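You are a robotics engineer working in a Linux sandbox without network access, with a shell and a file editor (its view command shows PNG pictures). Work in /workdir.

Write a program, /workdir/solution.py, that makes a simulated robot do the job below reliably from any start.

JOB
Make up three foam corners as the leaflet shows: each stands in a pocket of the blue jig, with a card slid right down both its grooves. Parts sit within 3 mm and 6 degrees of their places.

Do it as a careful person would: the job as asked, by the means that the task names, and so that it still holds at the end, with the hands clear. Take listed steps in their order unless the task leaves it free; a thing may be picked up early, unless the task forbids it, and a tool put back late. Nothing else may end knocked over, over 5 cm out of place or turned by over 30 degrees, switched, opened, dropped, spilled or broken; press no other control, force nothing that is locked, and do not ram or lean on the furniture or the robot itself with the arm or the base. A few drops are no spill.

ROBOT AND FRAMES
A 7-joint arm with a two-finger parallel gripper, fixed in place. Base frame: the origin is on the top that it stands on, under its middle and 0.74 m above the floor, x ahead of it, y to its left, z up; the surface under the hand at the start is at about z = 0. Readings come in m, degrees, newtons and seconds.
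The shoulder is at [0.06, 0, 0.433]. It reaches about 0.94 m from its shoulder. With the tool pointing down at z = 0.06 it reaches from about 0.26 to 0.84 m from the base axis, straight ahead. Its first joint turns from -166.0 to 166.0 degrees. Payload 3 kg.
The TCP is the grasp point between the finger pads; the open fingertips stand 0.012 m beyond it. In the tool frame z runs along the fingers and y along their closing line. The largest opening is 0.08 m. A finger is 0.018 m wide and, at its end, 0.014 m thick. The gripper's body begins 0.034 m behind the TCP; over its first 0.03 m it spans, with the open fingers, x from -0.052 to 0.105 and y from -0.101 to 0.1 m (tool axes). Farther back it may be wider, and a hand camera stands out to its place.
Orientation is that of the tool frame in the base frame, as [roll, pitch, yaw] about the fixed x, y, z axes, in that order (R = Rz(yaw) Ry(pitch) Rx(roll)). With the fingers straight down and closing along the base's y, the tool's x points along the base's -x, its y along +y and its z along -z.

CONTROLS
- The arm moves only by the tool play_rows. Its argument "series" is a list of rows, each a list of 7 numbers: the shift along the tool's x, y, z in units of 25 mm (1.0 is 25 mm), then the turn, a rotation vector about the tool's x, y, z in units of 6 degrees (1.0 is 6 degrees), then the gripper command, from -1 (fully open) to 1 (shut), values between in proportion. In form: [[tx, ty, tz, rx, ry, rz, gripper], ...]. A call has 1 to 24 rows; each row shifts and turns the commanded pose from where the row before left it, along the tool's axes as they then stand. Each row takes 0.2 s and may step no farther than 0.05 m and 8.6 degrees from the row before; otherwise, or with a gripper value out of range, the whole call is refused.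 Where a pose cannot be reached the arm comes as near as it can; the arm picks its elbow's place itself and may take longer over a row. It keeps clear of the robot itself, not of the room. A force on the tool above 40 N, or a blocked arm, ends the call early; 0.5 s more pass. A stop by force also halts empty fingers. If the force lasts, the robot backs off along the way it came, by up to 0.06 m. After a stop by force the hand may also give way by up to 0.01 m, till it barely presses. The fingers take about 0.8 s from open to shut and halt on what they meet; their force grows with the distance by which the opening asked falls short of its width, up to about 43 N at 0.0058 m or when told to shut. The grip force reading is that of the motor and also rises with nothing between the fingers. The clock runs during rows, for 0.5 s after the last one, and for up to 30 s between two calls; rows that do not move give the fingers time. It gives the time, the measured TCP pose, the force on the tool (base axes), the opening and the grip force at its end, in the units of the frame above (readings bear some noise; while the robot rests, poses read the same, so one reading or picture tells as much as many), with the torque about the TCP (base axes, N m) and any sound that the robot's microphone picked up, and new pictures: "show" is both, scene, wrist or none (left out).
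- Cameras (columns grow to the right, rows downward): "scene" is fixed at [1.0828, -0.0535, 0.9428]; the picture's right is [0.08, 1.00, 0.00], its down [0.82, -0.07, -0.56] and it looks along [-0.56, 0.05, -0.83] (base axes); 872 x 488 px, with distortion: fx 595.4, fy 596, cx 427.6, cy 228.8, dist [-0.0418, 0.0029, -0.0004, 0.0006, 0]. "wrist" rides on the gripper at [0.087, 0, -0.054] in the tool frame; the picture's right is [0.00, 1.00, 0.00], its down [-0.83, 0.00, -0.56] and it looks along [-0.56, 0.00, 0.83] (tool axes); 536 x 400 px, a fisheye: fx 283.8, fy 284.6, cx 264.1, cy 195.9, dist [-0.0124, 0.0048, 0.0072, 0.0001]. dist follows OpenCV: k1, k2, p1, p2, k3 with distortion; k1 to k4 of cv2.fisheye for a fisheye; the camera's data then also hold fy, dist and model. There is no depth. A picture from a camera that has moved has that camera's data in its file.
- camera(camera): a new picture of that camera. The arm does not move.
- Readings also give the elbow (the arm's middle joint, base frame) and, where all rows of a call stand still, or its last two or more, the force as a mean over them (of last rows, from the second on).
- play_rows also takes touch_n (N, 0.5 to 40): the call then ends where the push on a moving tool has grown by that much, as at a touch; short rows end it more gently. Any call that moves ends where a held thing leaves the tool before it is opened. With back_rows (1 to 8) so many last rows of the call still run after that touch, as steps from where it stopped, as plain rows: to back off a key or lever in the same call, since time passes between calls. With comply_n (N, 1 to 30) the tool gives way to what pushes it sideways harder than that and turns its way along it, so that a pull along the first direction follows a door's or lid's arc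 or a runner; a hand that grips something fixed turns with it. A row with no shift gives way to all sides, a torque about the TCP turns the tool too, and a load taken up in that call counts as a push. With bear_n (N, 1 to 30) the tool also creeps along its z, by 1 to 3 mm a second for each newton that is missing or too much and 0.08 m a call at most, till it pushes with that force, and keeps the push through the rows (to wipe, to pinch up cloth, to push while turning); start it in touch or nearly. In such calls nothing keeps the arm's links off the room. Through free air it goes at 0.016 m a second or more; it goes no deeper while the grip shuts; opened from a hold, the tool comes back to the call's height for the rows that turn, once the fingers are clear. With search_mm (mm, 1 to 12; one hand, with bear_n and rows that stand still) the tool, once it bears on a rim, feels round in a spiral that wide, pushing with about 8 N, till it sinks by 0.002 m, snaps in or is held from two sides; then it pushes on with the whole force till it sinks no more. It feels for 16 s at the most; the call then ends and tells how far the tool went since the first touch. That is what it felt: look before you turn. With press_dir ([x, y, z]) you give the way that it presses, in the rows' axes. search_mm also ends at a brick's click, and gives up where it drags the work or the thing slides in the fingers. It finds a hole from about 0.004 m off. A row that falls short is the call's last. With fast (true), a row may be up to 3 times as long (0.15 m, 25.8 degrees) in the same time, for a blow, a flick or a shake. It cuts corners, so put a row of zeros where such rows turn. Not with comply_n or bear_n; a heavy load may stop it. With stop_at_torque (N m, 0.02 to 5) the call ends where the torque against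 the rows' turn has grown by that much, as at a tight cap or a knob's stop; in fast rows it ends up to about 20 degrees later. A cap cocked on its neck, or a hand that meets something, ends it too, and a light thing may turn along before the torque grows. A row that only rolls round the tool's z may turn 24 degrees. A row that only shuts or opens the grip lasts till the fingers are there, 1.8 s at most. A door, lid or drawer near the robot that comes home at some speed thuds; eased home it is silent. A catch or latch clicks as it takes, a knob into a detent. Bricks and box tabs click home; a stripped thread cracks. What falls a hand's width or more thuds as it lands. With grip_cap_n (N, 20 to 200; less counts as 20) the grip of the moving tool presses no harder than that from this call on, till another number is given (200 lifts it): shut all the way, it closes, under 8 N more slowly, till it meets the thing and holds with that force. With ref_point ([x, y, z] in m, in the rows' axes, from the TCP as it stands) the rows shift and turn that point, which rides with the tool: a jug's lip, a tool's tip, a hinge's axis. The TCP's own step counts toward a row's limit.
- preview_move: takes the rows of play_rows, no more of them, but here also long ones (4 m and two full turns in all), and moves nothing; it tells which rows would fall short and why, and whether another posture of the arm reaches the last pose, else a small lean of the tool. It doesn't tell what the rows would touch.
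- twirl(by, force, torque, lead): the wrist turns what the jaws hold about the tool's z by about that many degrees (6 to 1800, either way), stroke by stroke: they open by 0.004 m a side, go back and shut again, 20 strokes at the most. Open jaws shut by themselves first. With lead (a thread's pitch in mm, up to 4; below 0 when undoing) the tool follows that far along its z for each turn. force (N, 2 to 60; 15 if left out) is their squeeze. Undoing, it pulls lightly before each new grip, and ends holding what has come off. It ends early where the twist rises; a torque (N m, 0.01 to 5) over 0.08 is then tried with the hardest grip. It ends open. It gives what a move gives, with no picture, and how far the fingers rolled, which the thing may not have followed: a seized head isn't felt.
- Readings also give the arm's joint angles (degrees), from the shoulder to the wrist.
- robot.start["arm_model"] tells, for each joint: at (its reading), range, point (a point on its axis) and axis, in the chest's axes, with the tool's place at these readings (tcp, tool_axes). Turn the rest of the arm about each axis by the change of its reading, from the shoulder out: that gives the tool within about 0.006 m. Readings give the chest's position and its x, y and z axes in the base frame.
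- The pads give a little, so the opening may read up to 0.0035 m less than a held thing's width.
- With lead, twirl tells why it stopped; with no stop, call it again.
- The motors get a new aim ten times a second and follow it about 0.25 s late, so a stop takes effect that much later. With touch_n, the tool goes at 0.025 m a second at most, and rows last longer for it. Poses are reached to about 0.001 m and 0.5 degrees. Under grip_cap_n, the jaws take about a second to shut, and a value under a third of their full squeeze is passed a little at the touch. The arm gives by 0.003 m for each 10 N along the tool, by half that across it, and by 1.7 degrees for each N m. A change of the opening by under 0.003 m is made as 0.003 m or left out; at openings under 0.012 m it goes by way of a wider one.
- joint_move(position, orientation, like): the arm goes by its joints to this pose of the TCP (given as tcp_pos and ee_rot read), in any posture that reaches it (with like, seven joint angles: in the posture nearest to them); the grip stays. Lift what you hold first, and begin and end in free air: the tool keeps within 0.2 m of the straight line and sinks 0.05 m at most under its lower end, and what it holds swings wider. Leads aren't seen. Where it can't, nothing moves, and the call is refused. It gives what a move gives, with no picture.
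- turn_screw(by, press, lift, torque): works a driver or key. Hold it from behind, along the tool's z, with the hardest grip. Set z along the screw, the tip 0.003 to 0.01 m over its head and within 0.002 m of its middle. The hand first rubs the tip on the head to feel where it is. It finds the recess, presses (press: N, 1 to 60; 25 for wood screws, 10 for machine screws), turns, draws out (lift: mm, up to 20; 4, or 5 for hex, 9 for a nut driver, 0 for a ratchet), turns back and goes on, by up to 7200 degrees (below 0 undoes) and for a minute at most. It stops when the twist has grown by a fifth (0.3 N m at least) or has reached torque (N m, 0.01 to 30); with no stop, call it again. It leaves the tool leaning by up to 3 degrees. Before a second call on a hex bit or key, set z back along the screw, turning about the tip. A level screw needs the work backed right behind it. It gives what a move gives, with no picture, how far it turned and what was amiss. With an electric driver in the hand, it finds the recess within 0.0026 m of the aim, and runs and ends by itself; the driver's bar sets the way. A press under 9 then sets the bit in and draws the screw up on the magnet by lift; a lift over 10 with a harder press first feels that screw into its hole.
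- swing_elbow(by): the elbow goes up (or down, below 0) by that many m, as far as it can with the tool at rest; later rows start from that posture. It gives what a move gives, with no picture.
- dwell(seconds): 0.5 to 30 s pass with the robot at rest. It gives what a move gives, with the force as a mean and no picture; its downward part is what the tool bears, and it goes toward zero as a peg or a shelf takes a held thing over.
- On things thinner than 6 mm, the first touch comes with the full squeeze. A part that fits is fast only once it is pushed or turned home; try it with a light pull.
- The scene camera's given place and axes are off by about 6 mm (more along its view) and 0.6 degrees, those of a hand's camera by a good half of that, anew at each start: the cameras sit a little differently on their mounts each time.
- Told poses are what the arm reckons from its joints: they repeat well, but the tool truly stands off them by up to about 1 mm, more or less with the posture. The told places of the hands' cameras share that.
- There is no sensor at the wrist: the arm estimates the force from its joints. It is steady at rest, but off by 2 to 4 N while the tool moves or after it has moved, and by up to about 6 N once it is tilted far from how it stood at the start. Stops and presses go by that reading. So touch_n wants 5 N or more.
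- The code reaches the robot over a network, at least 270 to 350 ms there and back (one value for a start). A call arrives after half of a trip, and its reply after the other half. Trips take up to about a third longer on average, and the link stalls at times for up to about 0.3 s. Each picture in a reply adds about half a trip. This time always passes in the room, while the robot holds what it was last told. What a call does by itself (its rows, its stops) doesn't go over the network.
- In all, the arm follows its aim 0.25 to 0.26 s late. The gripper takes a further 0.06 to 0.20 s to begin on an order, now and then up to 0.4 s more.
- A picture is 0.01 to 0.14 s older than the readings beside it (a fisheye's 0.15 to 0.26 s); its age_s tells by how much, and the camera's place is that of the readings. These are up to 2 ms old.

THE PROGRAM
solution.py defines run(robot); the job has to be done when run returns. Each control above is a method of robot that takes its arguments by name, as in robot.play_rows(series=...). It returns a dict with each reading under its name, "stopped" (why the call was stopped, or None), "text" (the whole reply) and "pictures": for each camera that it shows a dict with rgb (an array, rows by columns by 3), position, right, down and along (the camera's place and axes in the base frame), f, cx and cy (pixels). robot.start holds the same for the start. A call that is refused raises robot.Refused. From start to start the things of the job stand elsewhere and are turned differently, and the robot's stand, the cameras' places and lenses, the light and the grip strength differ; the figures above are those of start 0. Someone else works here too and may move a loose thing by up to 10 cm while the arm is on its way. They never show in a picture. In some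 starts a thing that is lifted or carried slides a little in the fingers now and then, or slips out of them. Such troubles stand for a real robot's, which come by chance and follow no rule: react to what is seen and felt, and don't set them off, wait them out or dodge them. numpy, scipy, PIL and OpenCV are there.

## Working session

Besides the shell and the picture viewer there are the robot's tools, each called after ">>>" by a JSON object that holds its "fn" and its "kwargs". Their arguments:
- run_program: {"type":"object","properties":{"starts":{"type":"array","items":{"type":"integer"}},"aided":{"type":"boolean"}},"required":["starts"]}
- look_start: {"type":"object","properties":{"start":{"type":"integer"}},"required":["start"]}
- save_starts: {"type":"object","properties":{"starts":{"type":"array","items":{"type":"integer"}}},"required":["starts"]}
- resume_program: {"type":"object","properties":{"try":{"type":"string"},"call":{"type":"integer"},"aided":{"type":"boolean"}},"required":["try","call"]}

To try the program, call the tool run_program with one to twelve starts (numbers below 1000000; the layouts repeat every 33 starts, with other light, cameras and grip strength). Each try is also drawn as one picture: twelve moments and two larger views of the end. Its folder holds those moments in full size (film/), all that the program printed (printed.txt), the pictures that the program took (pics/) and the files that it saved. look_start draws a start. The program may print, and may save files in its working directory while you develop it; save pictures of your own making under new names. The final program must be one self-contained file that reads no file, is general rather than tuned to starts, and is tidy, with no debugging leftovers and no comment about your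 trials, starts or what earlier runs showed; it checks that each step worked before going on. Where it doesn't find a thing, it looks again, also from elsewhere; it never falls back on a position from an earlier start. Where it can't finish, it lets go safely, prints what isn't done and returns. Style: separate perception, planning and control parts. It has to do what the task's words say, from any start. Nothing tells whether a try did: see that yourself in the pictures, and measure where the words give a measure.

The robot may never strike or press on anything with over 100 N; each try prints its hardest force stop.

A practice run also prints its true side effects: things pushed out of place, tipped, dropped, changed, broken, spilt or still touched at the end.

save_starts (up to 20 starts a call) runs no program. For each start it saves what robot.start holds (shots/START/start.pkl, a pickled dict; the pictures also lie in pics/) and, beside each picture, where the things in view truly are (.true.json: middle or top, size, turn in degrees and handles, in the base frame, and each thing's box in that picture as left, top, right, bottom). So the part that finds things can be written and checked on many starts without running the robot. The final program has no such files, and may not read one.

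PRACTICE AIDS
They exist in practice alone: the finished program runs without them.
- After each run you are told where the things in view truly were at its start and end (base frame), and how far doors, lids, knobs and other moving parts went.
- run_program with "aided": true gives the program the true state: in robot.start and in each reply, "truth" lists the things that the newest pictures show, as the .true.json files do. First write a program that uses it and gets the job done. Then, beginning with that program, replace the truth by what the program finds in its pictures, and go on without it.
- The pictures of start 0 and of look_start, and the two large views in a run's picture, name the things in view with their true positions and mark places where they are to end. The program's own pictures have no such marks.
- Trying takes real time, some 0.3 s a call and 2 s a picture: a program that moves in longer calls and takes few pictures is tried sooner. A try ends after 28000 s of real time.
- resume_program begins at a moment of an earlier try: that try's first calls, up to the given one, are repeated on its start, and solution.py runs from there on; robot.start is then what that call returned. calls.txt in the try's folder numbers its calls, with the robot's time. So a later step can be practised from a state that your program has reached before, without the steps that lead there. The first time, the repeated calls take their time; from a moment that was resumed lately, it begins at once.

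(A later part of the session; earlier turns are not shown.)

```bash
cd /workdir; ls runs/035_start18; cat dev/tr.sh; dev/tr.sh 35_18 102 112 220; echo; dev/tr.sh 35_20 164 184 220
```

```text
calls.txt
film
film.png
log.pkl
pics
printed.txt
solution.py
trace.txt
#!/bin/bash
# tr.sh run_start from_call to_call
f=/workdir/runs/$(printf %03d ${1%_*})_start${1#*_}/trace.txt
awk -v a=$2 -v b=$3 '/^[0-9]+ /{n=$1} n>=a && n<=b' $f | grep -v -E "picture<|preview_move" | sed -E 's/grooved foam corner/foam/; s/<insist//; s/<run//; s/  +/ /g' | cut -c1-${4:-190}
 VIEW 22 wrist
 find foam (771.4 -290.3 5.3 y45.8 t0.7) merit 0.91 err [ 0.9 0.1 -0.7] -0.2 1.3s
 find foam (721.2 -421.8 5.8 y137.2 t0.3) merit 0.90 err [ 0.1 0.4 -0.2] 0.2 1.3s
 grasp (1, 0, 0, 'spare 31.6')
103 209s open<grip_corner<lift_corner n2 p[ 647.8 -238.9 320.1] r[180.0, -4.5, 157.6] w46.5 F[1.0, -0.4, -0.2] q[-162 -32 134 101 26 63 -16] 
104 210s raise_elbow<travel<grip_corner n0 p[ 647.8 -238.9 320.1] r[180.0, -4.5, 157.6] w46.5 F[1.0, -0.4, -0.2] q[-162 -32 134 101 26 63 -16] out of reach, approached as far as the arm can: row 1
105 212s move<straighten<travel n4 p[ 545.6 -197.6 399.8] r[180.0, -4.2, 157.7] w46.5 F[-0.2, 0.2, 0.2] q[-131 0 109 122 0 62 0] 
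106 216s straighten<travel<grip_corner n0 p[ 545.6 -197.4 401.1] r[179.9, -4.3, 157.7] w46.5 F[1.3, 0.6, -0.3] q[-131 0 109 122 0 62 0] 
107 222s move<travel<grip_corner n24 p[ 739.9 -315.4 201.8] r[179.9, -0.4, -53.2] w46.5 F[0.7, 0.7, 0.1] q[-164 -93 90 69 93 89 -179] out of reach, approached as far as the arm can: row 21 (row 21: joint 1 at its end (1 
Setback: the arm fell short.
108 223s raise_elbow<travel<withdraw n0 p[ 740. -315.4 201.8] r[179.8, -0.4, -53.2] w46.5 F[0.7, 0.7, 0.2] q[-164 -93 90 69 93 89 -179] out of reach, approached as far as the arm can: row 1
109 226s move<straighten<travel n8 p[ 551.7 -228. 399.4] r[179.8, -0.4, -53.2] w46.5 F[0.6, -0.8, -0.2] q[-130 -76 74 116 70 97 -196] 
110 228s raise_elbow<straighten<travel n0 p[ 550.9 -228.1 399.3] r[179.8, -0.4, -53.2] w46.5 F[0.6, 0.5, -0.3] q[-121 -8 94 122 9 57 -158] out of reach, approached as far as the arm can: row 1
111 232s straighten<travel<withdraw n0 p[ 550.5 -228.4 400.4] r[-180.0, -0.3, -53.3] w46.5 F[1.1, -0.1, 0.2] q[ -53 1 28 123 -1 57 -151] 
112 234s move<travel<withdraw n7 p[ 740.1 -315.7 225.4] r[179.8, -0.3, -53.3] w46.5 F[0.3, 0.7, 1.0] q[ -39 52 20 73 -19 58 -142] 

164 346s move<travel<look_at n18 p[666.6 352.2 319.8] r[179.8, -4.5, -149.6] w10.6 F[-2.1, -1.5, -0.6] q[22 36 11 82 -7 67 4] 
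 VIEW 37 wrist
 find foam (784.7 422.1 7.1 y49.0 t3.8) merit 0.82 err [3.4 2.5 1.9] -1.0 1.1s
 find foam (941.6 531.8 4.9 y-151.2 t0.4) merit 0.31 err [162.6 109.4 -0.1] -21.2 1.1s
 grasp (1, 16, 5, 'spare 5.7')
166 350s open<grip_corner<lift_corner n2 p[666.5 352.2 319.6] r[179.9, -4.4, -149.9] w46.5 F[-2.4, -1.7, -0.4] q[22 36 11 82 -7 67 4] 
167 353s move<travel<grip_corner n13 p[761.5 391.8 147. ] r[175.4, 4.1, 139.2] w46.5 F[-0.2, -1.2, 0.7] q[31 68 -3 53 1 53 71] 
 VIEW 38 wrist
 locate foam (780.4 418.3 5.7 y50.2 t4.8) merit 0.91 moved [-5.7 0.9 -1.4] [0.6 3.1 1.2] err [1.2 0.5 0.5] 0.2
169 356s move<grip_corner<lift_corner n1 p[764.1 391.3 131.2] r[178.7, 3.3, 140.0] w46.5 F[0.2, -1.4, 0.6] q[31 77 -3 38 0 62 70] 
170 358s feel<grip_corner<lift_corner n9 p[763.8 390.5 101.4] r[178.5, 3.4, 139.9] w46.5 F[-0.1, -0.2, 0.7] q[30 86 -2 26 -1 66 70] out of reach, approached as far as the arm can: row 9 (row 9: the arm is stretched; shor
171 359s feel<grip_corner<lift_corner n1 p[763.8 390.5 103.9] r[178.5, 3.4, 139.9] w46.5 F[-0.5, -0.5, 0.7] q[30 83 -2 32 -1 63 70] 
172 361s feel<grip_corner<lift_corner n2 p[764. 391. 101.1] r[178.3, 3.1, 140.4] w46.5 F[-0.2, -0.7, 1.2] q[30 86 -2 27 -1 65 70] out of reach, approached as far as the arm can: row 2 (row 2: the arm is stretched; short 
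Setback: the fingers met something on the way to the corner.
173 362s move<withdraw n5 p[763.3 390.6 140.8] r[178.4, 3.1, 140.4] w46.5 F[-0.4, 0.0, 0.7] q[30 74 -2 42 -1 61 70] 
174 364s move<travel<withdraw n4 p[764.1 390.7 225.1] r[178.3, 3.1, 140.4] w46.5 F[-0.8, -1.1, 0.7] q[30 64 -2 47 -1 65 70] 
175 368s move<travel<look_at n14 p[670.6 355.6 320.1] r[-179.9, -4.0, -149.5] w46.5 F[1.9, -0.9, -0.5] q[22 37 11 81 -7 67 4] 
 VIEW 39 wrist
 find foam (781.3 418.8 5.4 y49.0 t4.7) merit 0.88 err [1.8 0.8 0.2] -1.0 0.9s
 grasp (1, 23, 5, 'spare 4.7')
177 373s move<travel<grip_corner n13 p[753.8 400. 146.6] r[178.0, 8.7, 138.8] w46.5 F[0.5, 0.0, 1.1] q[34 69 -6 52 -3 55 75] 
 VIEW 40 wrist
 locate foam (780.4 418.4 5.7 y50.0 t4.9) merit 0.96 moved [-0.9 0.4 0.3] [0.2 0.5 1. ] err [1.2 0.6 0.5] 0.0
179 376s move<grip_corner<lift_corner n1 p[756.1 398.7 131. ] r[178.5, 8.0, 139.9] w46.5 F[-0.4, -0.5, 1.5] q[34 72 -5 48 -3 56 74] 
180 378s feel<grip_corner<lift_corner n9 p[760.5 396.6 96.6] r[178.5, 8.1, 139.9] w46.5 F[-1.4, -0.9, 1.2] q[33 80 -5 38 -2 58 73] 
181 380s pinch<take<grip_corner n2 p[760.4 396.6 96.3] r[178.6, 8.4, 139.9] w19.6 F[-1.1, -1.2, 1.9] q[33 80 -5 39 -3 57 74] 
182 382s move<lift_corner<pick_corner n5 p[760.4 396.1 139.2] r[178.6, 8.4, 139.9] w19.6 F[-0.2, -0.5, -1.0] q[34 72 -6 47 -3 57 73] 
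 VIEW 41 wrist
 locate foam (784.8 425.4 50.1 y50.0 t2.0) merit 0.82 moved [ 0.7 1.6 -1. ] [ 2.2 -0.2 -0.2] err [ 2.1 -0. -1.9] -0.0
184 388s move<carry_corner<seat_corner n18 p[386.5 356.7 139.4] r[-179.9, 7.1, -126.2] w19.6 F[2.1, 0.9, 0.9] q[ 30 25 12 142 -28 8 14] 
```

```bash
cd /workdir; dev/tr.sh 35_23 196 228 220
```

```text
196 394s raise_elbow<travel<withdraw n0 p[590.6 278. 224.9] r[177.7, 3.2, 117.9] w19.3 F[-2.9, 0.2, -1.4] q[ 50 26 -22 118 10 35 84] out of reach, approached as far as the arm can: row 1
197 398s move<travel<look_at n19 p[402. 281.8 320.3] r[-179.9, -4.5, -140.1] w19.1 F[0.4, 0.6, -1.5] q[ 53 -6 -13 143 -2 48 1] 
 VIEW 48 wrist
199 402s move<travel<look_at n6 p[390.9 235.4 420.9] r[179.7, -3.9, -144.3] w19.1 F[-0.5, 0.4, -1.4] q[ 53 -23 -17 142 -7 64 5] 
 VIEW 49 wrist
 VIEW 50 scene
 find corner jig (502.2 360.3 1.4 y-60.5 t0.4) merit 0.91 err [-1.8 -8.6 1.4] 0.5 2.3s
 find corner jig (513.2 347.3 -7.5 y-60.6 t0.6) merit 0.78 err [ 9.3 -21.8 -7.5] 0.4 2.3s
202 411s move<travel<look_at n11 p[547.5 232.4 319.8] r[179.8, -4.4, -70.9] w19.1 F[-1.2, 0.2, -2.0] q[ 53 8 -26 127 -1 46 -82] 
203 412s raise_elbow<travel<look_at n0 p[547.1 232.4 319.6] r[179.8, -4.5, -71.0] w19.1 F[-1.0, -0.2, -2.3] q[ 53 8 -26 127 -1 46 -82] out of reach, approached as far as the arm can: row 1
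 VIEW 51 wrist
205 419s move<travel<look_at n22 p[393.5 422.1 320.4] r[180.0, -4.2, 147.8] w19.1 F[-0.5, 0.8, -1.4] q[ 75 8 -25 127 10 47 76] 
206 420s raise_elbow<travel<look_at n0 p[393.9 422. 319.9] r[179.9, -4.3, 147.7] w19.1 F[-0.1, 0.8, -0.6] q[ 75 8 -25 127 10 47 76] out of reach, approached as far as the arm can: row 1
 VIEW 52 wrist
208 426s move<travel<look_at n19 p[180.1 339.9 419.5] r[-180.0, -4.3, -110.0] w19.1 F[0.3, 1.6, -1.0] q[ 94 -32 -21 149 -12 66 11] 
209 428s raise_elbow<travel<look_at n0 p[180.2 339.7 419.8] r[-180.0, -4.3, -109.4] w19.1 F[0.3, 0.4, -0.9] q[ 81 -31 -10 149 -5 65 4] out of reach, approached as far as the arm can: row 1
 VIEW 53 wrist
 VIEW 54 scene
 find corner jig (502.6 360.2 1.2 y-60.7 t0.5) merit 0.91 err [-1.4 -8.7 1.2] 0.3 2.2s
 find corner jig (513.3 347.1 -7.6 y-60.6 t0.7) merit 0.79 err [ 9.4 -22.1 -7.6] 0.4 2.2s
212 437s move<travel<look_at n14 p[516.2 2.7 419.8] r[-179.9, -4.3, -179.5] w19.1 F[0.4, 1.0, -0.2] q[ 45 -17 -42 133 -12 65 10] 
213 439s raise_elbow<travel<look_at n0 p[515.5 3.3 419.2] r[-179.8, -4.3, -179.6] w19.1 F[0.0, 1.0, -1.2] q[ 30 -14 -28 134 -7 64 6] out of reach, approached as far as the arm can: row 1
 VIEW 55 wrist
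 find corner jig (508.0 368.0 -1.1 y-61.4 t0.0) merit 0.96 err [ 4. -1. -1.1] -0.4 3.1s
 find corner jig (491.6 361.0 0.3 y-54.6 t0.0) merit 0.44 err [-12.4 -8. 0.3] 6.4 3.1s
 VIEW 56 scene
 find corner jig (502.6 360.1 1.1 y-60.7 t0.4) merit 0.91 err [-1.4 -8.7 1.1] 0.3 2.2s
 find corner jig (513.8 346.3 -7.7 y-60.6 t0.8) merit 0.76 err [ 9.9 -22.8 -7.7] 0.4 2.2s
216 450s move<travel<look_at n11 p[553. 352.5 421. ] r[179.7, -4.2, -144.3] w19.1 F[0.3, 0.2, -0.9] q[ 44 13 -9 102 2 69 -2] 
 VIEW 57 wrist
 find corner jig (506.3 369.8 -2.1 y-61.7 t0.1) merit 0.73 err [ 2.3 0.8 -2.1] -0.7 2.9s
 VIEW 58 scene
 find corner jig (502.3 360.9 1.7 y-60.8 t0.4) merit 0.89 err [-1.7 -8. 1.7] 0.2 2.3s
 find corner jig (513.8 346.6 -7.8 y-60.6 t0.7) merit 0.77 err [ 9.9 -22.5 -7.8] 0.4 2.3s
Setback: the jig is nowhere to be seen.
219 463s move<travel<carry_corner n16 p[590.6 278.9 222.9] r[177.7, 3.4, 117.9] w19.1 F[-1.4, 1.9, -1.8] q[ 51 27 -23 118 12 35 83] 
220 464s raise_elbow<travel<carry_corner n0 p[590.7 278.8 223. ] r[177.7, 3.4, 117.9] w19.1 F[-1.3, 1.9, -1.8] q[ 51 27 -23 118 12 35 83] out of reach, approached as far as the arm can: row 1
221 465s move<seat_corner<fetch_corner n1 p[590.7 278.8 223. ] r[177.7, 3.4, 117.4] w19.1 F[-2.1, 1.8, -2.1] q[ 51 27 -23 118 12 35 84] 
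 VIEW 59 wrist
 locate foam (564.9 261.3 120.7 y-62.5 t5.4) merit 0.88 moved [ 7.7 2.9 -5. ] [ 1.8 -4.9 -0.7] err [ 1.4 -0.7 -1.5] 0.5
 locate corner jig (505.6 369.8 -0.4 y-61.4 t0.0) merit 0.82 moved [ 0.1 0.1 -0.4] [0. 0. 0.1] err [ 1.6 0.8 -0.4] -0.4
223 468s move<seat_corner<fetch_corner n3 p[591.6 278.3 138.1] r[179.5, -1.7, 118.5] w19.1 F[-0.5, -0.1, -0.3] q[ 42 37 -14 114 21 30 74] 
 VIEW 60 wrist
 locate foam (558.7 266.5 37.1 y-61.4 t0.2) merit 0.86 moved [ 0. -0.1 -0.1] [-0.1 -0. 0. ] err [ 0.6 -0.5 -1.9] -0.4
 locate corner jig (505.3 369.9 -0.6 y-61.5 t0.0) merit 0.65 moved [-0.3 -0.2 -0.6] [ 0. 0. -0.1] err [ 1.3 0.9 -0.6] -0.5
225 470s move<seat_corner<fetch_corner n1 p[590.9 277.6 136.7] r[179.6, -1.6, 118.5] w19.1 F[-0.1, -0.2, -1.7] q[ 42 37 -14 114 21 30 74] 
226 472s feel<seat_corner<fetch_corner n6 p[590.7 277.7 113.7] r[179.6, -1.6, 118.5] w19.1 F[-0.6, 0.5, -1.4] q[ 42 40 -13 113 22 28 74] 
 VIEW 61 wrist
 locate foam (558.7 264.7 13.4 y-61.7 t1.0) merit 0.87 moved [1.4 0. 1.1] [ 0.1 -1. -0.3] err [ 1. -0.7 -0.6] -0.7
228 476s open<release<seat_corner n2 p[590.6 277.7 113.6] r[179.6, -1.6, 118.5] w46.1 F[-0.8, 0.6, -1.4] q[ 42 40 -13 114 22 28 74] 
```

```bash
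cd /workdir; cat src/f_scout.py; sed -n 98,185p src/g_job.py
```

```text
# ======================================================================================
# Keeping track of the things
# ======================================================================================

CERTAIN, SURE, LIKELY, POSSIBLE = 0.78, 0.68, 0.55, 0.35
STRAY_VIEW_HEIGHT = {CARD: 0.21, FOAM: 0.27}


def around(pose, radius):
    return pose[:2, 3] + np.array([[-radius], [radius]])


def levelled(pose):
    return level_pose(*pose[:2, 3], 0, yaw_of(pose))


class World:
    """What is known of where the things are."""

    def __init__(self):
        self.jig = self.stand = self.edge = None
        self.obstacles, self.loose, self.vacated, self.strays, self.seated, self.faced = [], [], [], [], {}, set()
        self.lost_at = {FOAM: [], CARD: []}
        self.stocked = set(range(len(SLOTS)))

    def things(self, *but):
        """The known things as (shape, pose), without those at the given poses."""
        things = [(JIG, self.jig), (STAND, self.stand)]
        things += [(FOAM, pose) for pose in [*self.loose, *self.seated.values()]]
        things += [(CARD, self.seated[pocket] @ GROOVES[groove]) for pocket, groove in self.faced]
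        things += self.strays + self.obstacles
        things += [] if self.stand is None else cards_in(self.stand, self.stocked)
        return [(solid, pose) for solid, pose in things if pose is not None and all(pose is not b for b in but)]

    def apart_from_stand(self):
        return [thing for thing in self.things(self.stand) if thing[0] is not CARD]

    def jig_load(self):
        return [(FOAM, POCKETS[pocket]) for pocket in self.seated]

    def empty_slots(self):
        return set(range(len(SLOTS))) - self.stocked

    def astray(self, solid):
        """How many cards or corners are neither in the jig nor ready to be picked up."""
        if solid is CARD:
            return len(SLOTS) - len(self.stocked) - len(self.faced)
        return len(POCKETS) - len(self.loose) - len(self.seated)

    def lying(self, solid):
        return [pose for other, pose in self.strays if other is solid]

    def missing(self, solid):
        return self.astray(solid) > len(self.lying(solid))

    def note(self, solid, pose):
        """Remember where a card or corner lies that is in neither the jig nor the stand."""
        if solid is FOAM and tilt_of(pose) < 3:
            self.loose.append(pose)
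        else:
            self.strays.append((solid, pose))
            self.lost_at[solid].append(pose)

    def forget(self, pose):
        self.loose = [other for other in self.loose if other is not pose]
        self.strays = [stray for stray in self.strays if stray[1] is not pose]

    def places_to_search(self, solid):
        """Places that lie well apart: where such a thing was lost, the latest first, and then the landmarks."""
        places = []
        for place in [*self.lost_at[solid][::-1], self.stand, *self.seated.values(), *self.landmarks()]:
            if all(np.linalg.norm((place - other)[:2, 3]) > 0.12 for other in places):
                places.append(place)
        return places

    def faced_at(self, pocket):
        return {pair for pair in self.faced if pair[0] == pocket}

    def seat(self, pocket):
        return self.jig @ POCKETS[pocket]

    def landmarks(self):
        return [pose for pose in (self.jig, self.stand, *self.loose, *self.vacated) if pose is not None]


class Scout:
    """Moves the hand's camera about to find the things, and notes them in the world."""

    def __init__(self, arm, reach, eyes, world):
        self.arm, self.reach, self.eyes, self.world = arm, reach, eyes, world

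    def look_at(self, pose, swing=0, height=SEARCH_HEIGHT, slope=60):
        """A view of a place, along the line from the robot turned by the swing."""
        heading = self.reach.bearing(pose[:3, 3]) + swing
        tool = viewpoint(self.reach, self.eyes.mount, pose[:3, 3], heading, height, slope)
        if height < SEARCH_HEIGHT and gap(whole_hand(tool, self.arm.opening), self.world.obstacles) < 0:
            return self.look_at(pose, swing, SEARCH_HEIGHT, slope)
        self.arm.travel(tool, height)
        return self.eyes.wrist()

    def overviews(self):
        """Views of the whole table from both cameras, with the arm at one place after another."""
        known = self.world.landmarks() or [self.arm.tool]
        middle = np.mean([self.reach.bearing(pose[:3, 3]) for pose in known])
        for bearing, radius in ((0, 0.6), (35, 0.45), (-35, 0.65), (0, 0.8)):
            place = make_pose(self.reach.shoulder * [1, 1, 0] + turn(UP, middle + bearing)[:, 0] * radius)
            yield self.look_at(place, height=0.42)
            yield self.eyes.scene()

    def seek(self, find, hints, name):
        """Look at each hint, then at whatever the views from elsewhere suggest, till the thing shows clearly."""
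        suggested = (pose for view in self.overviews() for pose, merit in find(view, WORKSPACE)[:2] if merit > POSSIBLE)
        tried = []
        for hint in itertools.chain(hints, suggested):
            looks = sum(apart(hint, other)[0] < 0.05 for other in tried)
            if looks < 3 and self.reach.radius(hint) < 1.0:
                tried.append(hint)
                view = self.look_at(hint, (0, 70, -70)[looks])
                clear = [pose for pose, merit in find(view, around(hint, 0.25))
                         if merit > (LIKELY if looks == 2 else SURE)]
                if clear:
                    return clear, view
        raise Trouble(f"{name} is nowhere to be seen")

    def survey(self):
        """Find the jig, learn from it how the hand's camera sits, and find the stand and the corners."""
        first = self.eyes.scene()
        self.arm.move(at_height(self.arm.aim, max(self.arm.aim[2, 3], SEARCH_HEIGHT)))
        (rough, *_), view = self.seek(self.jigs, [pose for pose, _ in self.jigs(first, WORKSPACE)[:1]], "the jig")
        self.mark_leaflet(itertools.chain([first, view], self.overviews()), rough)
        views, sightings = [], []
        for swing, height in ((-60, 0.26), (20, 0.19), (100, 0.26), (170, 0.19), (-20, 0.26), (60, 0.19)):
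            if len(views) < 4:
                axes = turn(UP, self.reach.bearing(rough[:3, 3]) + swing) @ HAND_DOWN
                self.arm.travel(self.reach.kept_out(make_pose([*rough[:2, 3], height], axes)))
                view = self.eyes.wrist()
                for jig, merit in self.jigs(view, around(rough, 0.25))[:1]:
                    if merit > SURE and all(apart(jig, other)[0] < 0.025 for other in sightings[-1:]):
                        views, sightings = views + [view], sightings + [jig]
                    elif merit > SURE:
                        views, sightings, rough = [view], [jig], jig
        if len(views) < 3:
            raise Trouble("the jig doesn't show from enough sides")
        self.world.jig = self.eyes.calibrate(views, sightings)
        self.world.loose = [pose for pose, merit in self.corners(first, WORKSPACE) if merit > SURE][:len(POCKETS)]
        view = self.find_stand([pose for pose, merit in self.stands(first, WORKSPACE)[:1] if merit > POSSIBLE])
        away = away_from_robot(self.reach, self.world.stand)
        self.find_edge(view, make_pose(self.world.stand[:3, 3], np.c_[np.cross(away, UP), away, UP]))

    def mark_leaflet(self, views, jig):
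        """Note the leaflet as an obstacle, from the first view that shows it."""
        for view in views:
            leaflet, merit = find_leaflet(view, jig)
            if merit > SURE:
                self.world.obstacles[:] = [(LEAFLET_BERTH, leaflet)]
                return

    def find_edge(self, view, start):
        """Find the table's edge along the y of a pose on the table."""
        for swing in (0, 60, -60, None):
            edge = table_edge(view, start, self.world.things())
            if edge is not None:
                self.world.edge = edge
                return
            if swing is not None:
                view = self.look_at(start @ make_pose((0, 0.15, 0)), swing)
        raise Trouble("the table's edge doesn't show")

    def jigs(self, view, area):
        return find_things(view, JIGS, area, tries=6 if area is WORKSPACE else 2, load=self.world.jig_load())

    def stands(self, view, area):
        return find_things(view, STANDS, area, self.world.apart_from_stand(), load=cards_in(np.eye(4), self.world.stocked))

    def corners(self, view, area):
        return find_things(view, FOAMS, area, self.world.things(*self.world.loose), 16 if area is WORKSPACE else 10)

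    def find_stand(self, hints):
        """Find the stand, turned so that its slots keep their numbers; gives the view that shows it."""
        found, view = self.seek(self.stands, hints, "the card stand")
        before, stand = self.world.stand, levelled(found[0])
        if before is not None and apart(before, stand)[1] > 90:
            stand = stand @ level_pose(0, 0, 0, 180)
        self.world.stand = stand
        return view

    def find_jig(self):
        """Find the jig anew, and let the corners in it follow."""
        world = self.world
        jig = levelled(self.seek(self.jigs, [world.jig], "the jig")[0][0])
        world.seated = {pocket: jig @ inverse(world.jig) @ foam for pocket, foam in world.seated.items()}
        world.jig = jig

    def standing_corners(self):
        """Find loose corners that stand upright; gives those just seen, the nearest first."""
        world = self.world
        found, _ = self.seek(self.corners, sorted(world.loose, key=self.reach.radius), "a loose corner")
        unseen = [pose for pose in world.loose if all(apart(pose, other)[0] > 0.12 for other in found)]
        world.loose = (found + unseen)[:len(POCKETS) - len(world.seated)]
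        return sorted(found[:len(world.loose)], key=self.reach.radius)

    def find_corners(self):
        """Find loose corners one after another: one that was lost, those that stand, then any that lie elsewhere."""
        world = self.world
        for place in world.lost_at[FOAM][-1:]:
            if world.astray(FOAM) and (foam := self.find_astray(FOAM, place)) is not None:
                yield foam
        if world.loose or world.missing(FOAM):
            with contextlib.suppress(Trouble):
                yield from self.standing_corners()
        for place in world.places_to_search(FOAM):
            likely = world.missing(FOAM) or any(apart(place, foam)[0] < 0.12 for foam in world.lying(FOAM))
            if likely and (foam := self.find_astray(FOAM, place)) is not None:
                yield foam

    def review(self, views, place):
        """Check the stand and the loose corners near a place where something fell; forget corners that aren't there."""
        world = self.world
        if apart(place, world.stand)[0] < 0.2:
            stand = self.confirm(views[0], STAND, world.stand, doubts(4, 0.5, 0.1, 3))
            world.stand = world.stand if stand is None else stand
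        for foam in [foam for foam in world.loose if apart(place, foam)[0] < 0.2]:
            world.forget(foam)
            seen, merit, _ = fit_stray(views, FOAM, foam, world.things())
            if merit > LIKELY:
                world.note(FOAM, seen)

    def find_astray(self, solid, place):
        """Look round a place, from more and more sides, for a card or corner that has gone astray; None if none shows."""
        world, views = self.world, []
        place = level_pose(*transform(place, solid.middle)[:2], 0.02)
        world.strays = [stray for stray in world.strays if stray[0] is not solid or apart(stray[1], place)[0] > 0.25]
        for swing in (0, 80, -80, 160, -130, 40):
            views.append(self.look_at(place, swing, STRAY_VIEW_HEIGHT[solid]))
            if len(views) == 3:
                self.review(views, place)
            if len(views) >= 3:
                pose, merit = find_stray(views, solid, around(place, 0.2), world.things())
                if merit > (CERTAIN if solid is FOAM else SURE):
                    break
                if merit > POSSIBLE:
                    place = level_pose(*transform(pose, solid.middle)[:2], 0.02)
        if merit < LIKELY:
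            return None
        world.note(solid, pose)
        if inside_edge(world.edge, pose) < 0.1:
            start = level_pose(*pose[:2, 3], 0, yaw_of(world.edge)) @ make_pose((0, -0.1, 0))
            edges = [edge for view in views if (edge := table_edge(view, start, world.things())) is not None]
            edges.sort(key=lambda edge: inside_edge(edge, pose))
            world.edge = edges[len(edges) // 2] if edges else world.edge
        return pose

    def confirm(self, view, solid, pose, doubt, held=(), least=LIKELY):
        """The pose of a known thing as a view shows it; None if it isn't there."""
        others = [*self.world.things(pose), *held]
        pose, merit = locate(view, solid, pose if solid is FOAM else levelled(pose), doubt, others, slide_ranges(2 * doubt[0] / MM, 4))
        return pose if merit > least else None

    def inspect(self, pocket):
        """Look into a seated corner; gives its offset from its place and how far each card in it stands proud."""
        world = self.world
        foam = world.seated[pocket]
        facing = yaw_of(foam) + 135 - self.reach.bearing(foam[:3, 3])
        for aside in (0, 25, -25):
            view = self.look_at(shifted(foam, 0.05 * UP), facing + aside, TRAVEL_HEIGHT, 50)
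            jig = self.confirm(view, JIG, world.jig, doubts(3, 1, 0.2, 1), least=POSSIBLE)
            if jig is None:
                self.find_jig()
                raise Trouble("the jig wasn't where it had been")
            world.jig, seat = jig, jig @ POCKETS[pocket]
            foam = world.seated[pocket] = seat @ levelled(inverse(seat) @ foam)
            seen = self.confirm(view, FOAM, foam, doubts(3, 0.2, 0.1, 3))
            if seen is None:
                continue
            offset = step_between(seat, seen)
            prouds = {groove: card_stands_proud(view, seen, groove) if groove_shows(view, seen, groove)
                      else 0.0 if (pocket, groove) in world.faced else None for groove in range(len(GROOVES))}
            faced = {(pocket, groove) for groove, proud in prouds.items() if proud is not None}
            if np.abs(offset[:2]).max() < 7 * MM and (faced == world.faced_at(pocket) or aside < 0):
                world.seated[pocket], world.faced = seen, world.faced - world.faced_at(pocket) | faced
                return offset, {groove: prouds[groove] for _, groove in faced}
        world.faced -= world.faced_at(pocket)
        world.lost_at[FOAM].append(world.seated.pop(pocket))
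        raise Trouble("the corner doesn't stand in its pocket")
        self.arm.move(self.reach.within(shifted(self.arm.aim, 0.02 * UP)), stride=10 * MM)
        return (self.arm.aim - start)[:3, 3] * [1, 1, 0]

    def press_and_drag(self, start, goal, opening):
        self.arm.open(opening)
        self.arm.travel(shifted(start, 8 * MM * UP))
        self.arm.feel(shifted(start, -0.025 * UP), 3 * MM)
        self.arm.drag(goal)
        self.arm.open(opening + 10 * MM * (opening == SADDLE_OPENING))
        return self.back_up(start)

    def shove(self, start, goal):
        self.arm.open(0.0)
        self.arm.travel(at_height(start, CARD_HOVER))
        if self.arm.feel(start, 5 * MM) < 3 * MM:
            self.arm.feel(goal, 5 * MM)
        return self.back_up(start)

    # ---- Corners

    def grip_corner(self, foam, grasp):
        """Pinch a corner's wall; gives where the corner stood."""
        self.arm.open(FOAM_OPENING)
        self.arm.travel(backed_off(foam @ grasp.tool, 0.05))
        foam = self.scout.confirm(self.eyes.wrist(), FOAM, foam, doubts(4, 2, 2, 3))
        if foam is None:
            raise Trouble("the corner isn't where it was")
        self.arm.move(backed_off(foam @ grasp.tool, 0.035))
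        if self.arm.feel(foam @ grasp.tool) > 3 * MM:
            raise Trouble("the fingers met something on the way to the corner")
        self.take(FOAM, grasp.held)
        return foam

    def choose_grasp(self, foam, seat):
        things = self.world.things(foam)
        if tilt_of(foam) < TUMBLED and (grasp := plan_grasp(self.reach, foam, seat, things)):
            return grasp
        return next((grasp for grasp in END_GRASPS if tilt_of(foam) > 3 and grasp_fits(self.reach, grasp, foam, things)
                     and self.arm.reaches(foam @ grasp.tool)), None)

    def lift_corner(self, foam, grasp):
        stood = self.grip_corner(foam, grasp)
        if not self.world.lost_at[FOAM]:
            self.world.vacated.append(stood)
        self.world.forget(foam)
        rise = max(LOW_CARRY - lowest(FOAM, self.arm.aim @ self.in_hand), 0.02)
        self.arm.move(self.reach.within(shifted(self.arm.aim, rise * UP)), stride=10 * MM)
        self.look_with_load()

    def tip_corner(self, way):
        self.arm.open(0.0)
        self.arm.travel(way[0])
        if self.arm.feel(way[1]) > 3 * MM:
            raise Trouble("the fingers met something on the way under the corner")
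        self.arm.move(*way[2:], stride=6 * MM)
        self.arm.move(backed_off(self.arm.aim, 0.05), stride=20 * MM)

    def pick_corner(self, seat):
        """Lift the first loose corner that can be gripped, or tip one up that lies like a roof."""
        world = self.world
        for foam in self.scout.find_corners():
            if grasp := self.choose_grasp(foam, seat):
                return self.lift_corner(foam, grasp)
            if lies_like_a_roof(foam):
                if (way := plan_tipping(self.reach, foam, world.edge, world.things(foam))) and self.arm.reaches(way[1]):
                    return self.tip_corner(way)
                if saddle := plan_saddle(self.reach, foam, world.edge, world.things(foam)):
                    return world.lost_at[FOAM].append(shifted(foam, self.press_and_drag(*saddle)))
        raise Trouble("no loose corner can be gripped")

    def carry_corner(self, place):
        """Take the held corner to above a place, low over the table as far as there is a way; gives how high above."""
        world, arm = self.world, self.arm
        height = LOW_CARRY - lowest(FOAM, place)
        goal, tumbled = self.tool_for(place, height), max(tilt_of(arm.aim @ self.in_hand), tilt_of(place)) > TUMBLED
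        if world.astray(FOAM) == 1 + len(world.lying(FOAM)) and arm.aim[2, 3] < TRAVEL_HEIGHT and not tumbled:
            route = plan_low_route(self.reach, arm.aim, goal, self.in_hand, world.things())
            arm.move(*route, stride=25 * MM)
            if route[-1] is goal:
                arm.raise_elbow()
                return height
        arm.travel(self.tool_for(place, OVER_NEIGHBOURS), SWING_HEIGHT if tumbled else CARRY_HEIGHT)
        return OVER_NEIGHBOURS

    def rest_corner(self):
        """Put the held corner down on a free place."""
        world = self.world
        places = resting_places(self.reach, self.arm.aim @ self.in_hand, self.in_hand,
```

```bash
cd /workdir; dev/tr.sh 35_23 184 198 240; cat src/e_control.py
```

```text
184 371s move<grip_corner<lift_corner n1 p[861. 254.1 126.7] r[-154.7, 4.8, -96.5] w46.4 F[-0.6, 0.7, -1.0] q[ 14 71 7 58 -24 28 -49] 
185 374s feel<grip_corner<lift_corner n9 p[876.5 255.2 94.9] r[-154.7, 4.8, -96.5] w46.4 F[-0.9, -0.3, -2.1] q[ 14 83 8 40 -23 33 -52] 
186 376s pinch<take<grip_corner n2 p[876.3 254.7 93.9] r[-154.6, 4.7, -96.6] w19.3 F[-1.6, 1.3, -2.5] q[ 14 83 8 40 -23 33 -52] 
187 377s move<lift_corner<pick_corner n4 p[876.4 255.2 132.8] r[-154.7, 4.7, -96.7] w19.3 F[-0.6, -0.2, -2.6] q[ 14 75 8 49 -23 32 -51] 
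 VIEW 45 wrist
 locate foam (950.9 242.9 62.9 y81.8 t27.6) merit 0.83 moved [ 2.9 -3.4 -6.5] [-2.4 -1.8 0.3] err [ 0.8 -0.3 -1.8] -0.2
189 384s move<carry_corner<seat_corner n21 p[590.5 277.5 145.2] r[177.5, 3.2, 118.3] w19.3 F[-0.5, -0.2, -2.1] q[ 46 36 -17 117 15 27 81] 
190 385s move<seat_corner<fetch_corner n1 p[590.5 277.6 145. ] r[177.5, 3.2, 118.4] w19.3 F[-0.8, -0.2, -1.7] q[ 46 36 -17 117 15 27 80] 
 VIEW 46 wrist
 locate foam (558.8 265.0 47.7 y-61.2 t0.3) merit 0.84 moved [-0.1 0.3 -0.3] [ 0.1 0. -0. ] err [ 0.5 -0.1 -1.3] -0.2
 locate corner jig (505.5 369.8 -0.6 y-61.5 t0.0) merit 0.46 moved [-0.3 0.3 -0.6] [ 0. 0. -0.1] err [ 1.5 0.8 -0.6] -0.5
192 388s move<seat_corner<fetch_corner n1 p[590. 279.2 134.1] r[177.7, 3.2, 117.9] w19.3 F[-0.4, -0.1, -1.8] q[ 46 38 -17 116 16 26 81] 
 VIEW 47 wrist
 locate foam (558.2 267.2 37.0 y-61.3 t0.3) merit 0.74 moved [-0.3 0.3 -0.1] [0.1 0.2 0.4] err [ 1. 0.1 -2. ] 0.7
 locate corner jig (505.6 369.8 -0.7 y-61.5 t0.0) merit 0.32 moved [ 0. 0.1 -0.7] [ 0. 0. -0.] err [ 1.6 0.8 -0.7] -0.5
194 391s move<withdraw<seat_corner n4 p[590.6 278.3 174.2] r[177.7, 3.2, 117.9] w19.3 F[-0.2, 0.1, -1.0] q[ 48 33 -19 118 14 30 82] 
195 392s move<travel<withdraw n3 p[590.2 278.8 225.1] r[177.7, 3.3, 117.9] w19.3 F[-1.6, 0.2, -2.2] q[ 50 26 -22 118 10 35 84] 
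196 394s raise_elbow<travel<withdraw n0 p[590.6 278. 224.9] r[177.7, 3.2, 117.9] w19.3 F[-2.9, 0.2, -1.4] q[ 50 26 -22 118 10 35 84] out of reach, approached as far as the arm can: row 1
197 398s move<travel<look_at n19 p[402. 281.8 320.3] r[-179.9, -4.5, -140.1] w19.1 F[0.4, 0.6, -1.5] q[ 53 -6 -13 143 -2 48 1] 
 VIEW 48 wrist

# ======================================================================================
# Control
# ======================================================================================

ROW_SHIFT, ROW_TURN, ROWS_A_CALL, FULL_OPENING = 25 * MM, 6.0, 24, 80 * MM
FOAM_SQUEEZE, CARD_SQUEEZE, TOUCH = 25, 200, 8


class Arm:
    """Moves the tool through poses and keeps the newest readings."""

    def __init__(self, robot, reach, obstacles):
        self.robot, self.reach, self.obstacles = robot, reach, obstacles
        self._read(robot.start)
        self.aim, self.asked_opening = self.tool, self.opening

    def _read(self, reply):
        self.reply, self.opening = reply, reply["gripper_width"]
        self.tool = make_pose(reply["tcp_pos"], Rotation.from_euler("xyz", reply["ee_rot"], degrees=True).as_matrix())

    def _rows(self, poses):
        grip = float(np.clip(1 - 2 * self.asked_opening / FULL_OPENING, -1, 1))
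        return [[*(step[:3] / ROW_SHIFT).tolist(), *(step[3:] / ROW_TURN).tolist(), grip]
                for step in map(step_between, [self.aim] + poses, poses)]

    def _play(self, poses, **options):
        """Play rows through the poses; gives why that ended early, or None."""
        for first in range(0, len(poses), ROWS_A_CALL):
            part = poses[first:first + ROWS_A_CALL]
            try:
                self._read(self.robot.play_rows(series=self._rows(part), **options))
            except self.robot.Refused as refusal:
                raise Trouble(f"the arm refused a move ({refusal})") from None
            distance, angle = apart(part[-1], self.tool)
            if self.reply["stopped"] or distance > 12 * MM or angle > 4 or "out of reach" in self.reply["text"]:
                self.aim = self.tool
                return self.reply["stopped"] or "the arm fell short"
            self.aim = part[-1] @ step_pose(0.3 * step_between(part[-1], self.tool))
        return None

    def move(self, *goals, stride=40 * MM):
        """Go through the poses on straight lines, with a short halt at each."""
        poses = []
        for start, goal in zip((self.aim,) + goals, goals):
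            distance, angle = apart(start, goal)
            if distance > 0.05 * MM or angle > 0.05:
                poses += poses[-1:] + self.reach.path(start, goal, stride)
        stop = self._play(poses)
        if stop:
            raise Trouble(stop)

    def travel(self, goal, height=TRAVEL_HEIGHT):
        """Up to a height that clears the things, across, and down to the goal."""
        above, over = plan_crossing(self.reach, self.aim, goal, height, self.obstacles)
        if self.reach.radius(self.aim) < INNER_RADIUS or self._wound():
            self.move(above)
            self.raise_elbow()
            if self._wound():
                self.straighten()
            above = self.aim
        self.move(above, over, goal)
        self.raise_elbow()

    def feel(self, goal, stride=4 * MM, touch=TOUCH):
        """Creep to a pose; gives how far short of it something stops the tool twice over."""
        short = np.inf
        while True:
            start = self.aim
            stop = self._play(self.reach.path(start, goal, stride), touch_n=touch)
            before, short = short, apart(self.tool, goal)[0]
            if not stop or short < 1.5 * MM or before - short < 2 * MM:
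                return short
            self._play([shifted(self.aim, 3 * MM * unit(start[:3, 3] - goal[:3, 3]))])

    def drag(self, goal):
        """Press down on what lies under the fingertips and take it along, following it down any step."""
        poses = [self.aim] * 2 + self.reach.path(self.aim, at_height(goal, self.aim[2, 3]), 4 * MM, 3.0)
        for first in range(0, len(poses), ROWS_A_CALL):
            self._play([at_height(pose, self.aim[2, 3]) for pose in poses[first:first + ROWS_A_CALL]], bear_n=TOUCH)
            self.aim = self.tool
            if self.reply["stopped"]:
                break

    def reaches(self, goal):
        """Whether the arm could travel to a pose."""
        over = self.reach.kept_out(at_height(goal, TRAVEL_HEIGHT))
        rows = self._rows(self.reach.path(self.aim, over, 0.2, 30) + [goal])
        return "would fall short" not in self.robot.preview_move(series=rows)["text"]

    def _wound(self):
        """Whether the upper arm or the forearm has rolled far round, as they do near the robot's body."""
        _, _, upper_arm, _, forearm = self.reply["joint angles"][:5]
        return abs(upper_arm) > 60 or abs(forearm) > 90

    def raise_elbow(self):
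        _, shoulder, upper_arm = self.reply["joint angles"][:3]
        if abs(upper_arm) > 20 and abs(shoulder) > 5:
            self._read(self.robot.swing_elbow(by=0.3))

    def straighten(self):
        """Go by the joints to the plain posture, high over the table."""
        pose = self.reach.upright_place(self.aim)
        with contextlib.suppress(Trouble):
            self.move(pose)
        self.raise_elbow()
        angles = Rotation.from_matrix(pose[:3, :3]).as_euler("xyz", degrees=True)
        with contextlib.suppress(self.robot.Refused):
            self._read(self.robot.joint_move(position=pose[:3, 3].tolist(), orientation=angles.tolist(),
                                             like=self.reach.plain_posture(pose).tolist()))
        self.aim = self.tool

    def open(self, width):
        if width != self.asked_opening:
            self.asked_opening = width
            self._play([self.aim] * 2)

    def pinch(self, force):
        self.asked_opening = 0.0
        self._play([self.aim] * 2, grip_cap_n=force)

    def picture(self, camera):
        self._play([self.aim], show=camera)
        return self.reply["pictures"][camera]
```

```bash
cd /workdir; sed -n 1,215p src/d_plan.py
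```

```text
# ======================================================================================
# Planning
# ======================================================================================

HAND_DOWN = np.diag([-1.0, 1.0, -1.0])
TRAVEL_HEIGHT, CARRY_HEIGHT, SWING_HEIGHT, SEARCH_HEIGHT, OVER_LEAFLET = 0.19, 0.225, 0.26, 0.32, 0.36
INNER_RADIUS, CARD_RADIUS = 0.36, 0.33
CARD_GRIP_DEPTHS = 8 * MM, 5 * MM, 2 * MM
FOAM_OPENING, CARD_OPENING, RAIL_OPENING, RAIL_GRIP = 46 * MM, 22 * MM, 30 * MM, 22 * MM
LEAST_SPARE, MOST_LEAN = 3 * MM, 56


class Reach:
    """What the arm can reach, from the arm's own model."""

    def __init__(self, start):
        model = start["arm_model"]
        points, along = np.array(model["point"]), np.array(model["tool_axes"])[2]
        self.shoulder = np.array(start["chest position"]) + points[0] @ np.array(start["chest axes"])
        self.upper_arm, self.forearm = np.linalg.norm([points[3] - points[0], points[4] - points[3]], axis=1)
        self.stretch = self.upper_arm + self.forearm
        self.least_bend = model["range"][5][0] + angle_between(points[4] - points[3], model["axis"][4])
        hand = np.array(model["tcp"]) - points[4]
        self.hand_length = abs(hand @ along)
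        self.wrist_offset = np.sqrt(hand @ hand - self.hand_length ** 2)
        self.roll_range = -np.array(model["range"][6])[::-1]

    def spare(self, tool):
        """How much farther the arm could stretch at this pose of the tool."""
        back = self.shoulder - (tool[:3, 3] - self.hand_length * tool[:3, 2])
        height = back @ tool[:3, 2]
        return self.stretch - np.hypot(height, np.linalg.norm(back - height * tool[:3, 2]) - self.wrist_offset)

    def radius(self, pose):
        return np.linalg.norm((pose[:3, 3] - self.shoulder)[:2])

    def bearing(self, position):
        return np.degrees(np.arctan2(position[1] - self.shoulder[1], position[0] - self.shoulder[0]))

    def outward(self, pose):
        return unit((pose[:3, 3] - self.shoulder) * [1, 1, 0])

    def at_radius(self, tool, radius):
        return shifted(tool, self.outward(tool) * (radius - self.radius(tool)))

    def kept_out(self, tool, radius=INNER_RADIUS):
        """The pose, moved away from the robot's body if it lies inside the radius."""
        return self.at_radius(tool, max(radius, self.radius(tool)))

    def within(self, tool):
        """The pose, drawn in towards the robot as far as the arm needs to reach it."""
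        while self.spare(tool) < LEAST_SPARE and self.radius(tool) > INNER_RADIUS:
            tool = self.at_radius(tool, self.radius(tool) - 3 * MM)
        return tool

    def split(self, tool):
        """A tool's turn as its lean from straight down and its heading, counted as the last joint counts it."""
        axis = np.cross(-UP, tool[:3, 2])
        lean = axis / max(np.linalg.norm(axis), 1e-12) * angle_between(-UP, tool[:3, 2])
        upright = make_pose(axes=Rotation.from_rotvec(-lean, degrees=True).as_matrix() @ tool[:3, :3] @ HAND_DOWN)
        middle = self.roll_range.mean() + self.bearing(tool[:3, 3])
        return lean, middle + (yaw_of(upright) - middle + 180) % 360 - 180

    def roll_spare(self, tool):
        """About how many degrees the last joint stands from its nearer stop."""
        roll = self.split(tool)[1] - self.bearing(tool[:3, 3])
        return min(roll - self.roll_range[0], self.roll_range[1] - roll)

    def bend_spare(self, tool):
        """About how many degrees farther the hand could lean outwards at its wrist, with the elbow up."""
        outward = self.outward(tool)
        lean = np.arcsin(tool[:3, 2] @ outward)
        wrist = (tool[:3, 3] - self.shoulder - self.hand_length * tool[:3, 2]
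                 - self.wrist_offset * (np.cos(lean) * outward + np.sin(lean) * UP))
        span = np.linalg.norm(wrist)
        corner = np.arccos(min(1, (span ** 2 + self.forearm ** 2 - self.upper_arm ** 2) / (2 * span * self.forearm)))
        return angle_between(wrist, -UP) - np.degrees(corner + lean) - self.least_bend

    def allows(self, poses, stretch=LEAST_SPARE, roll=15):
        """Whether the arm can take all these poses of the tool with so much to spare."""
        return all(self.spare(tool) > stretch and self.roll_spare(tool) > roll and self.bend_spare(tool) > roll / 3
                   for tool in poses)

    def upright_place(self, tool):
        """The pose, moved to where the upper arm stands upright, so that it can roll without swinging the hand."""
        return shifted(self.at_radius(at_height(tool, 0.4), 0.54), self.hand_length * (tool[:3, 2] + UP))

    def plain_posture(self, tool):
        """Rough joint angles for a pose, with the elbow straight up."""
        bearing = self.bearing(tool[:3, 3])
        return np.array([bearing, 0, 0, 120, 0, 60, bearing - self.split(tool)[1]])

    def path(self, start, goal, stride, turn_stride=8.0):
        """Poses along the straight line, the hand turning the way round that keeps its last joint in range."""
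        (lean0, yaw0), (lean1, yaw1) = self.split(start), self.split(goal)
        if apart(start, goal)[1] < 20:
            yaw1 = yaw0 + (yaw1 - yaw0 + 180) % 360 - 180
        swing = np.hypot(np.linalg.norm(lean1 - lean0), yaw1 - yaw0) * 1.1
        count = int(max(1, np.ceil(apart(start, goal)[0] / stride), np.ceil(swing / turn_stride)))
        least = min(self.radius(start), self.radius(goal), INNER_RADIUS) - MM

        def pose_at(part):
            lean = Rotation.from_rotvec(lean0 + part * (lean1 - lean0), degrees=True).as_matrix()
            axes = lean @ turn(UP, yaw0 + part * (yaw1 - yaw0)) @ HAND_DOWN
            return self.kept_out(make_pose(start[:3, 3] + part * (goal[:3, 3] - start[:3, 3]), axes), least)

        for count in range(count, 10 * count):
            poses = [pose_at(part) for part in np.arange(1, count + 1) / count]
            if max(np.linalg.norm((a - b)[:3, 3]) for a, b in zip(poses, [start] + poses)) < 1.15 * stride:
                break
        return poses


def backed_off(tool, distance):
    return tool @ make_pose((0, 0, -distance))


def at_height(pose, height):
    return shifted(pose, (height - pose[2, 3]) * UP)


def viewpoint(reach, mount, target, heading, height, slope=60):
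    """A pose of the tool at a height from which the hand's camera looks down a slope at a point, along a heading."""
    natural = np.degrees(np.arcsin(mount[2, 2]))
    outward = heading + (reach.bearing(target) - heading + 180) % 360 - 180
    options = itertools.product(np.linspace(heading, outward, 7), range(slope, 14, -7), (0, 20, -20, 40, -40))
    for way, tilt, pan in sorted(options, key=lambda o: abs(o[0] - heading) - 2 * o[1] + abs(o[2]) / 3):
        upright = turn(UP, way + pan) @ HAND_DOWN
        axes = turn(upright[:, 1], tilt - natural) @ upright
        sight, tool = turn(UP, -pan) @ axes @ mount[:3, 2], make_pose(target - axes @ mount[:3, 3], axes)
        tool = reach.kept_out(shifted(tool, sight * (height - tool[2, 3]) / sight[2]))
        if reach.allows([tool], 0.015):
            return tool
    raise Trouble("that place is too far away to look at")


def points_of(parts):
    return np.vstack([transform(pose, points) for solid, pose in parts for points in (solid.edge_points, solid.skin)])


def tall(things):
    return [thing for thing in things if thing[0] not in (JIG, STAND)]


def gap_from(points, things):
    return min([solid.nearest(transform(inverse(pose), points)) for solid, pose in things], default=FAR)


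def gap(parts, things):
    """The least gap between some parts and some things, both lists of (shape, pose)."""
    return gap_from(points_of(parts), things)


def lowest(solid, pose):
    return transform(pose, solid.corners)[:, 2].min()


def clearance(parts, things):
    """The least gap between some parts and the things or the table."""
    return min(gap(parts, things), *(lowest(*part) - 6 * MM for part in parts))


def whole_hand(tool, opening):
    return hand_parts(tool, opening) + [(HAND_FITTINGS, tool)]


def plan_crossing(reach, start, goal, height, obstacles):
    """Where the hand rises to and comes down from between two poses: at a height, or higher to clear obstacles."""
    for level in (height, OVER_LEAFLET):
        ends = [reach.within(reach.kept_out(at_height(pose, max(level, pose[2, 3])))) for pose in (start, goal)]
        if all(gap(whole_hand(pose, FOAM_OPENING), obstacles) > 0 for pose in reach.path(*ends, 0.05, 20)):
            break
    return ends


class Grasp:
    """A pinch on a corner's wall, or on its end with the lip. With a skew the corner swings square to the pads."""

    def __init__(self, wall, side, along, depth, pitch, skew=0):
        self.wall, self.skew, self.width = wall, skew, WALL if along < LIP_BEGINS else WALL_AND_LIP
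        way = WALL_WAYS[wall]
        point = APEX_FOOT + along * way + self.width / 2 * WALL_WAYS[1 - wall] + (FOAM_HEIGHT - depth) * UP
        closing = np.cross(-UP, side * way)
        axes = turn(closing, side * pitch) @ np.c_[side * way, closing, -UP]
        self.tool = make_pose(point, turn(way, skew) @ axes)
        self.held = inverse(make_pose(point, axes))
        self.cost = abs(pitch) + 2.5 * abs(skew) + 0.4 * abs(along - 56 * MM) / MM + 3 * (side < 0)
        self.upright = abs(pitch) <= 10


TOP_GRASPS = sorted((Grasp(*choice) for choice in itertools.product(
    (0, 1), (1, -1), np.array([49, 56, 63]) * MM, [11 * MM], range(-45, 46, 5), range(-40, 41, 5))), key=lambda g: g.cost)
END_GRASPS = [Grasp(wall, side, 83 * MM, depth, -pitch) for pitch in (45, 36, 54, 90, 70, 110, 135, 126, 144)
              for wall, side, depth in itertools.product((0, 1), (-1, 1), (20 * MM, 50 * MM))]
STANCES = [np.eye(4)] + [make_pose(45 * MM * UP, turn(np.cross(way, UP), 90)) @ make_pose(-FOAM.middle)
                         for way in WALL_WAYS]


def grasp_fits(reach, grasp, foam, things):
    tool = foam @ grasp.tool
    if lean_of(tool) > MOST_LEAN or not reach.allows([tool], roll=20):
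        return False
    way_in = [backed_off(tool, d) for d in (0, 0.012, 0.024)]
    return (all(clearance(whole_hand(pose, FOAM_OPENING), [(FOAM, foam)]) > 2 * MM for pose in way_in)
            and clearance(whole_hand(foam @ inverse(grasp.held), grasp.width + 3 * MM), [(FOAM, foam)]) > 1 * MM
            and all(clearance(whole_hand(pose, FOAM_OPENING), things) > 4 * MM for pose in way_in[::2]))


def can_seat(reach, tool, things):
    """Whether the tool can take this pose to stand a corner in the jig."""
    return lean_of(tool) < 25 and reach.allows([tool], 0.015) and gap(whole_hand(tool, FOAM_OPENING), things) > 2 * MM


def plan_grasp(reach, foam, seat, things):
```

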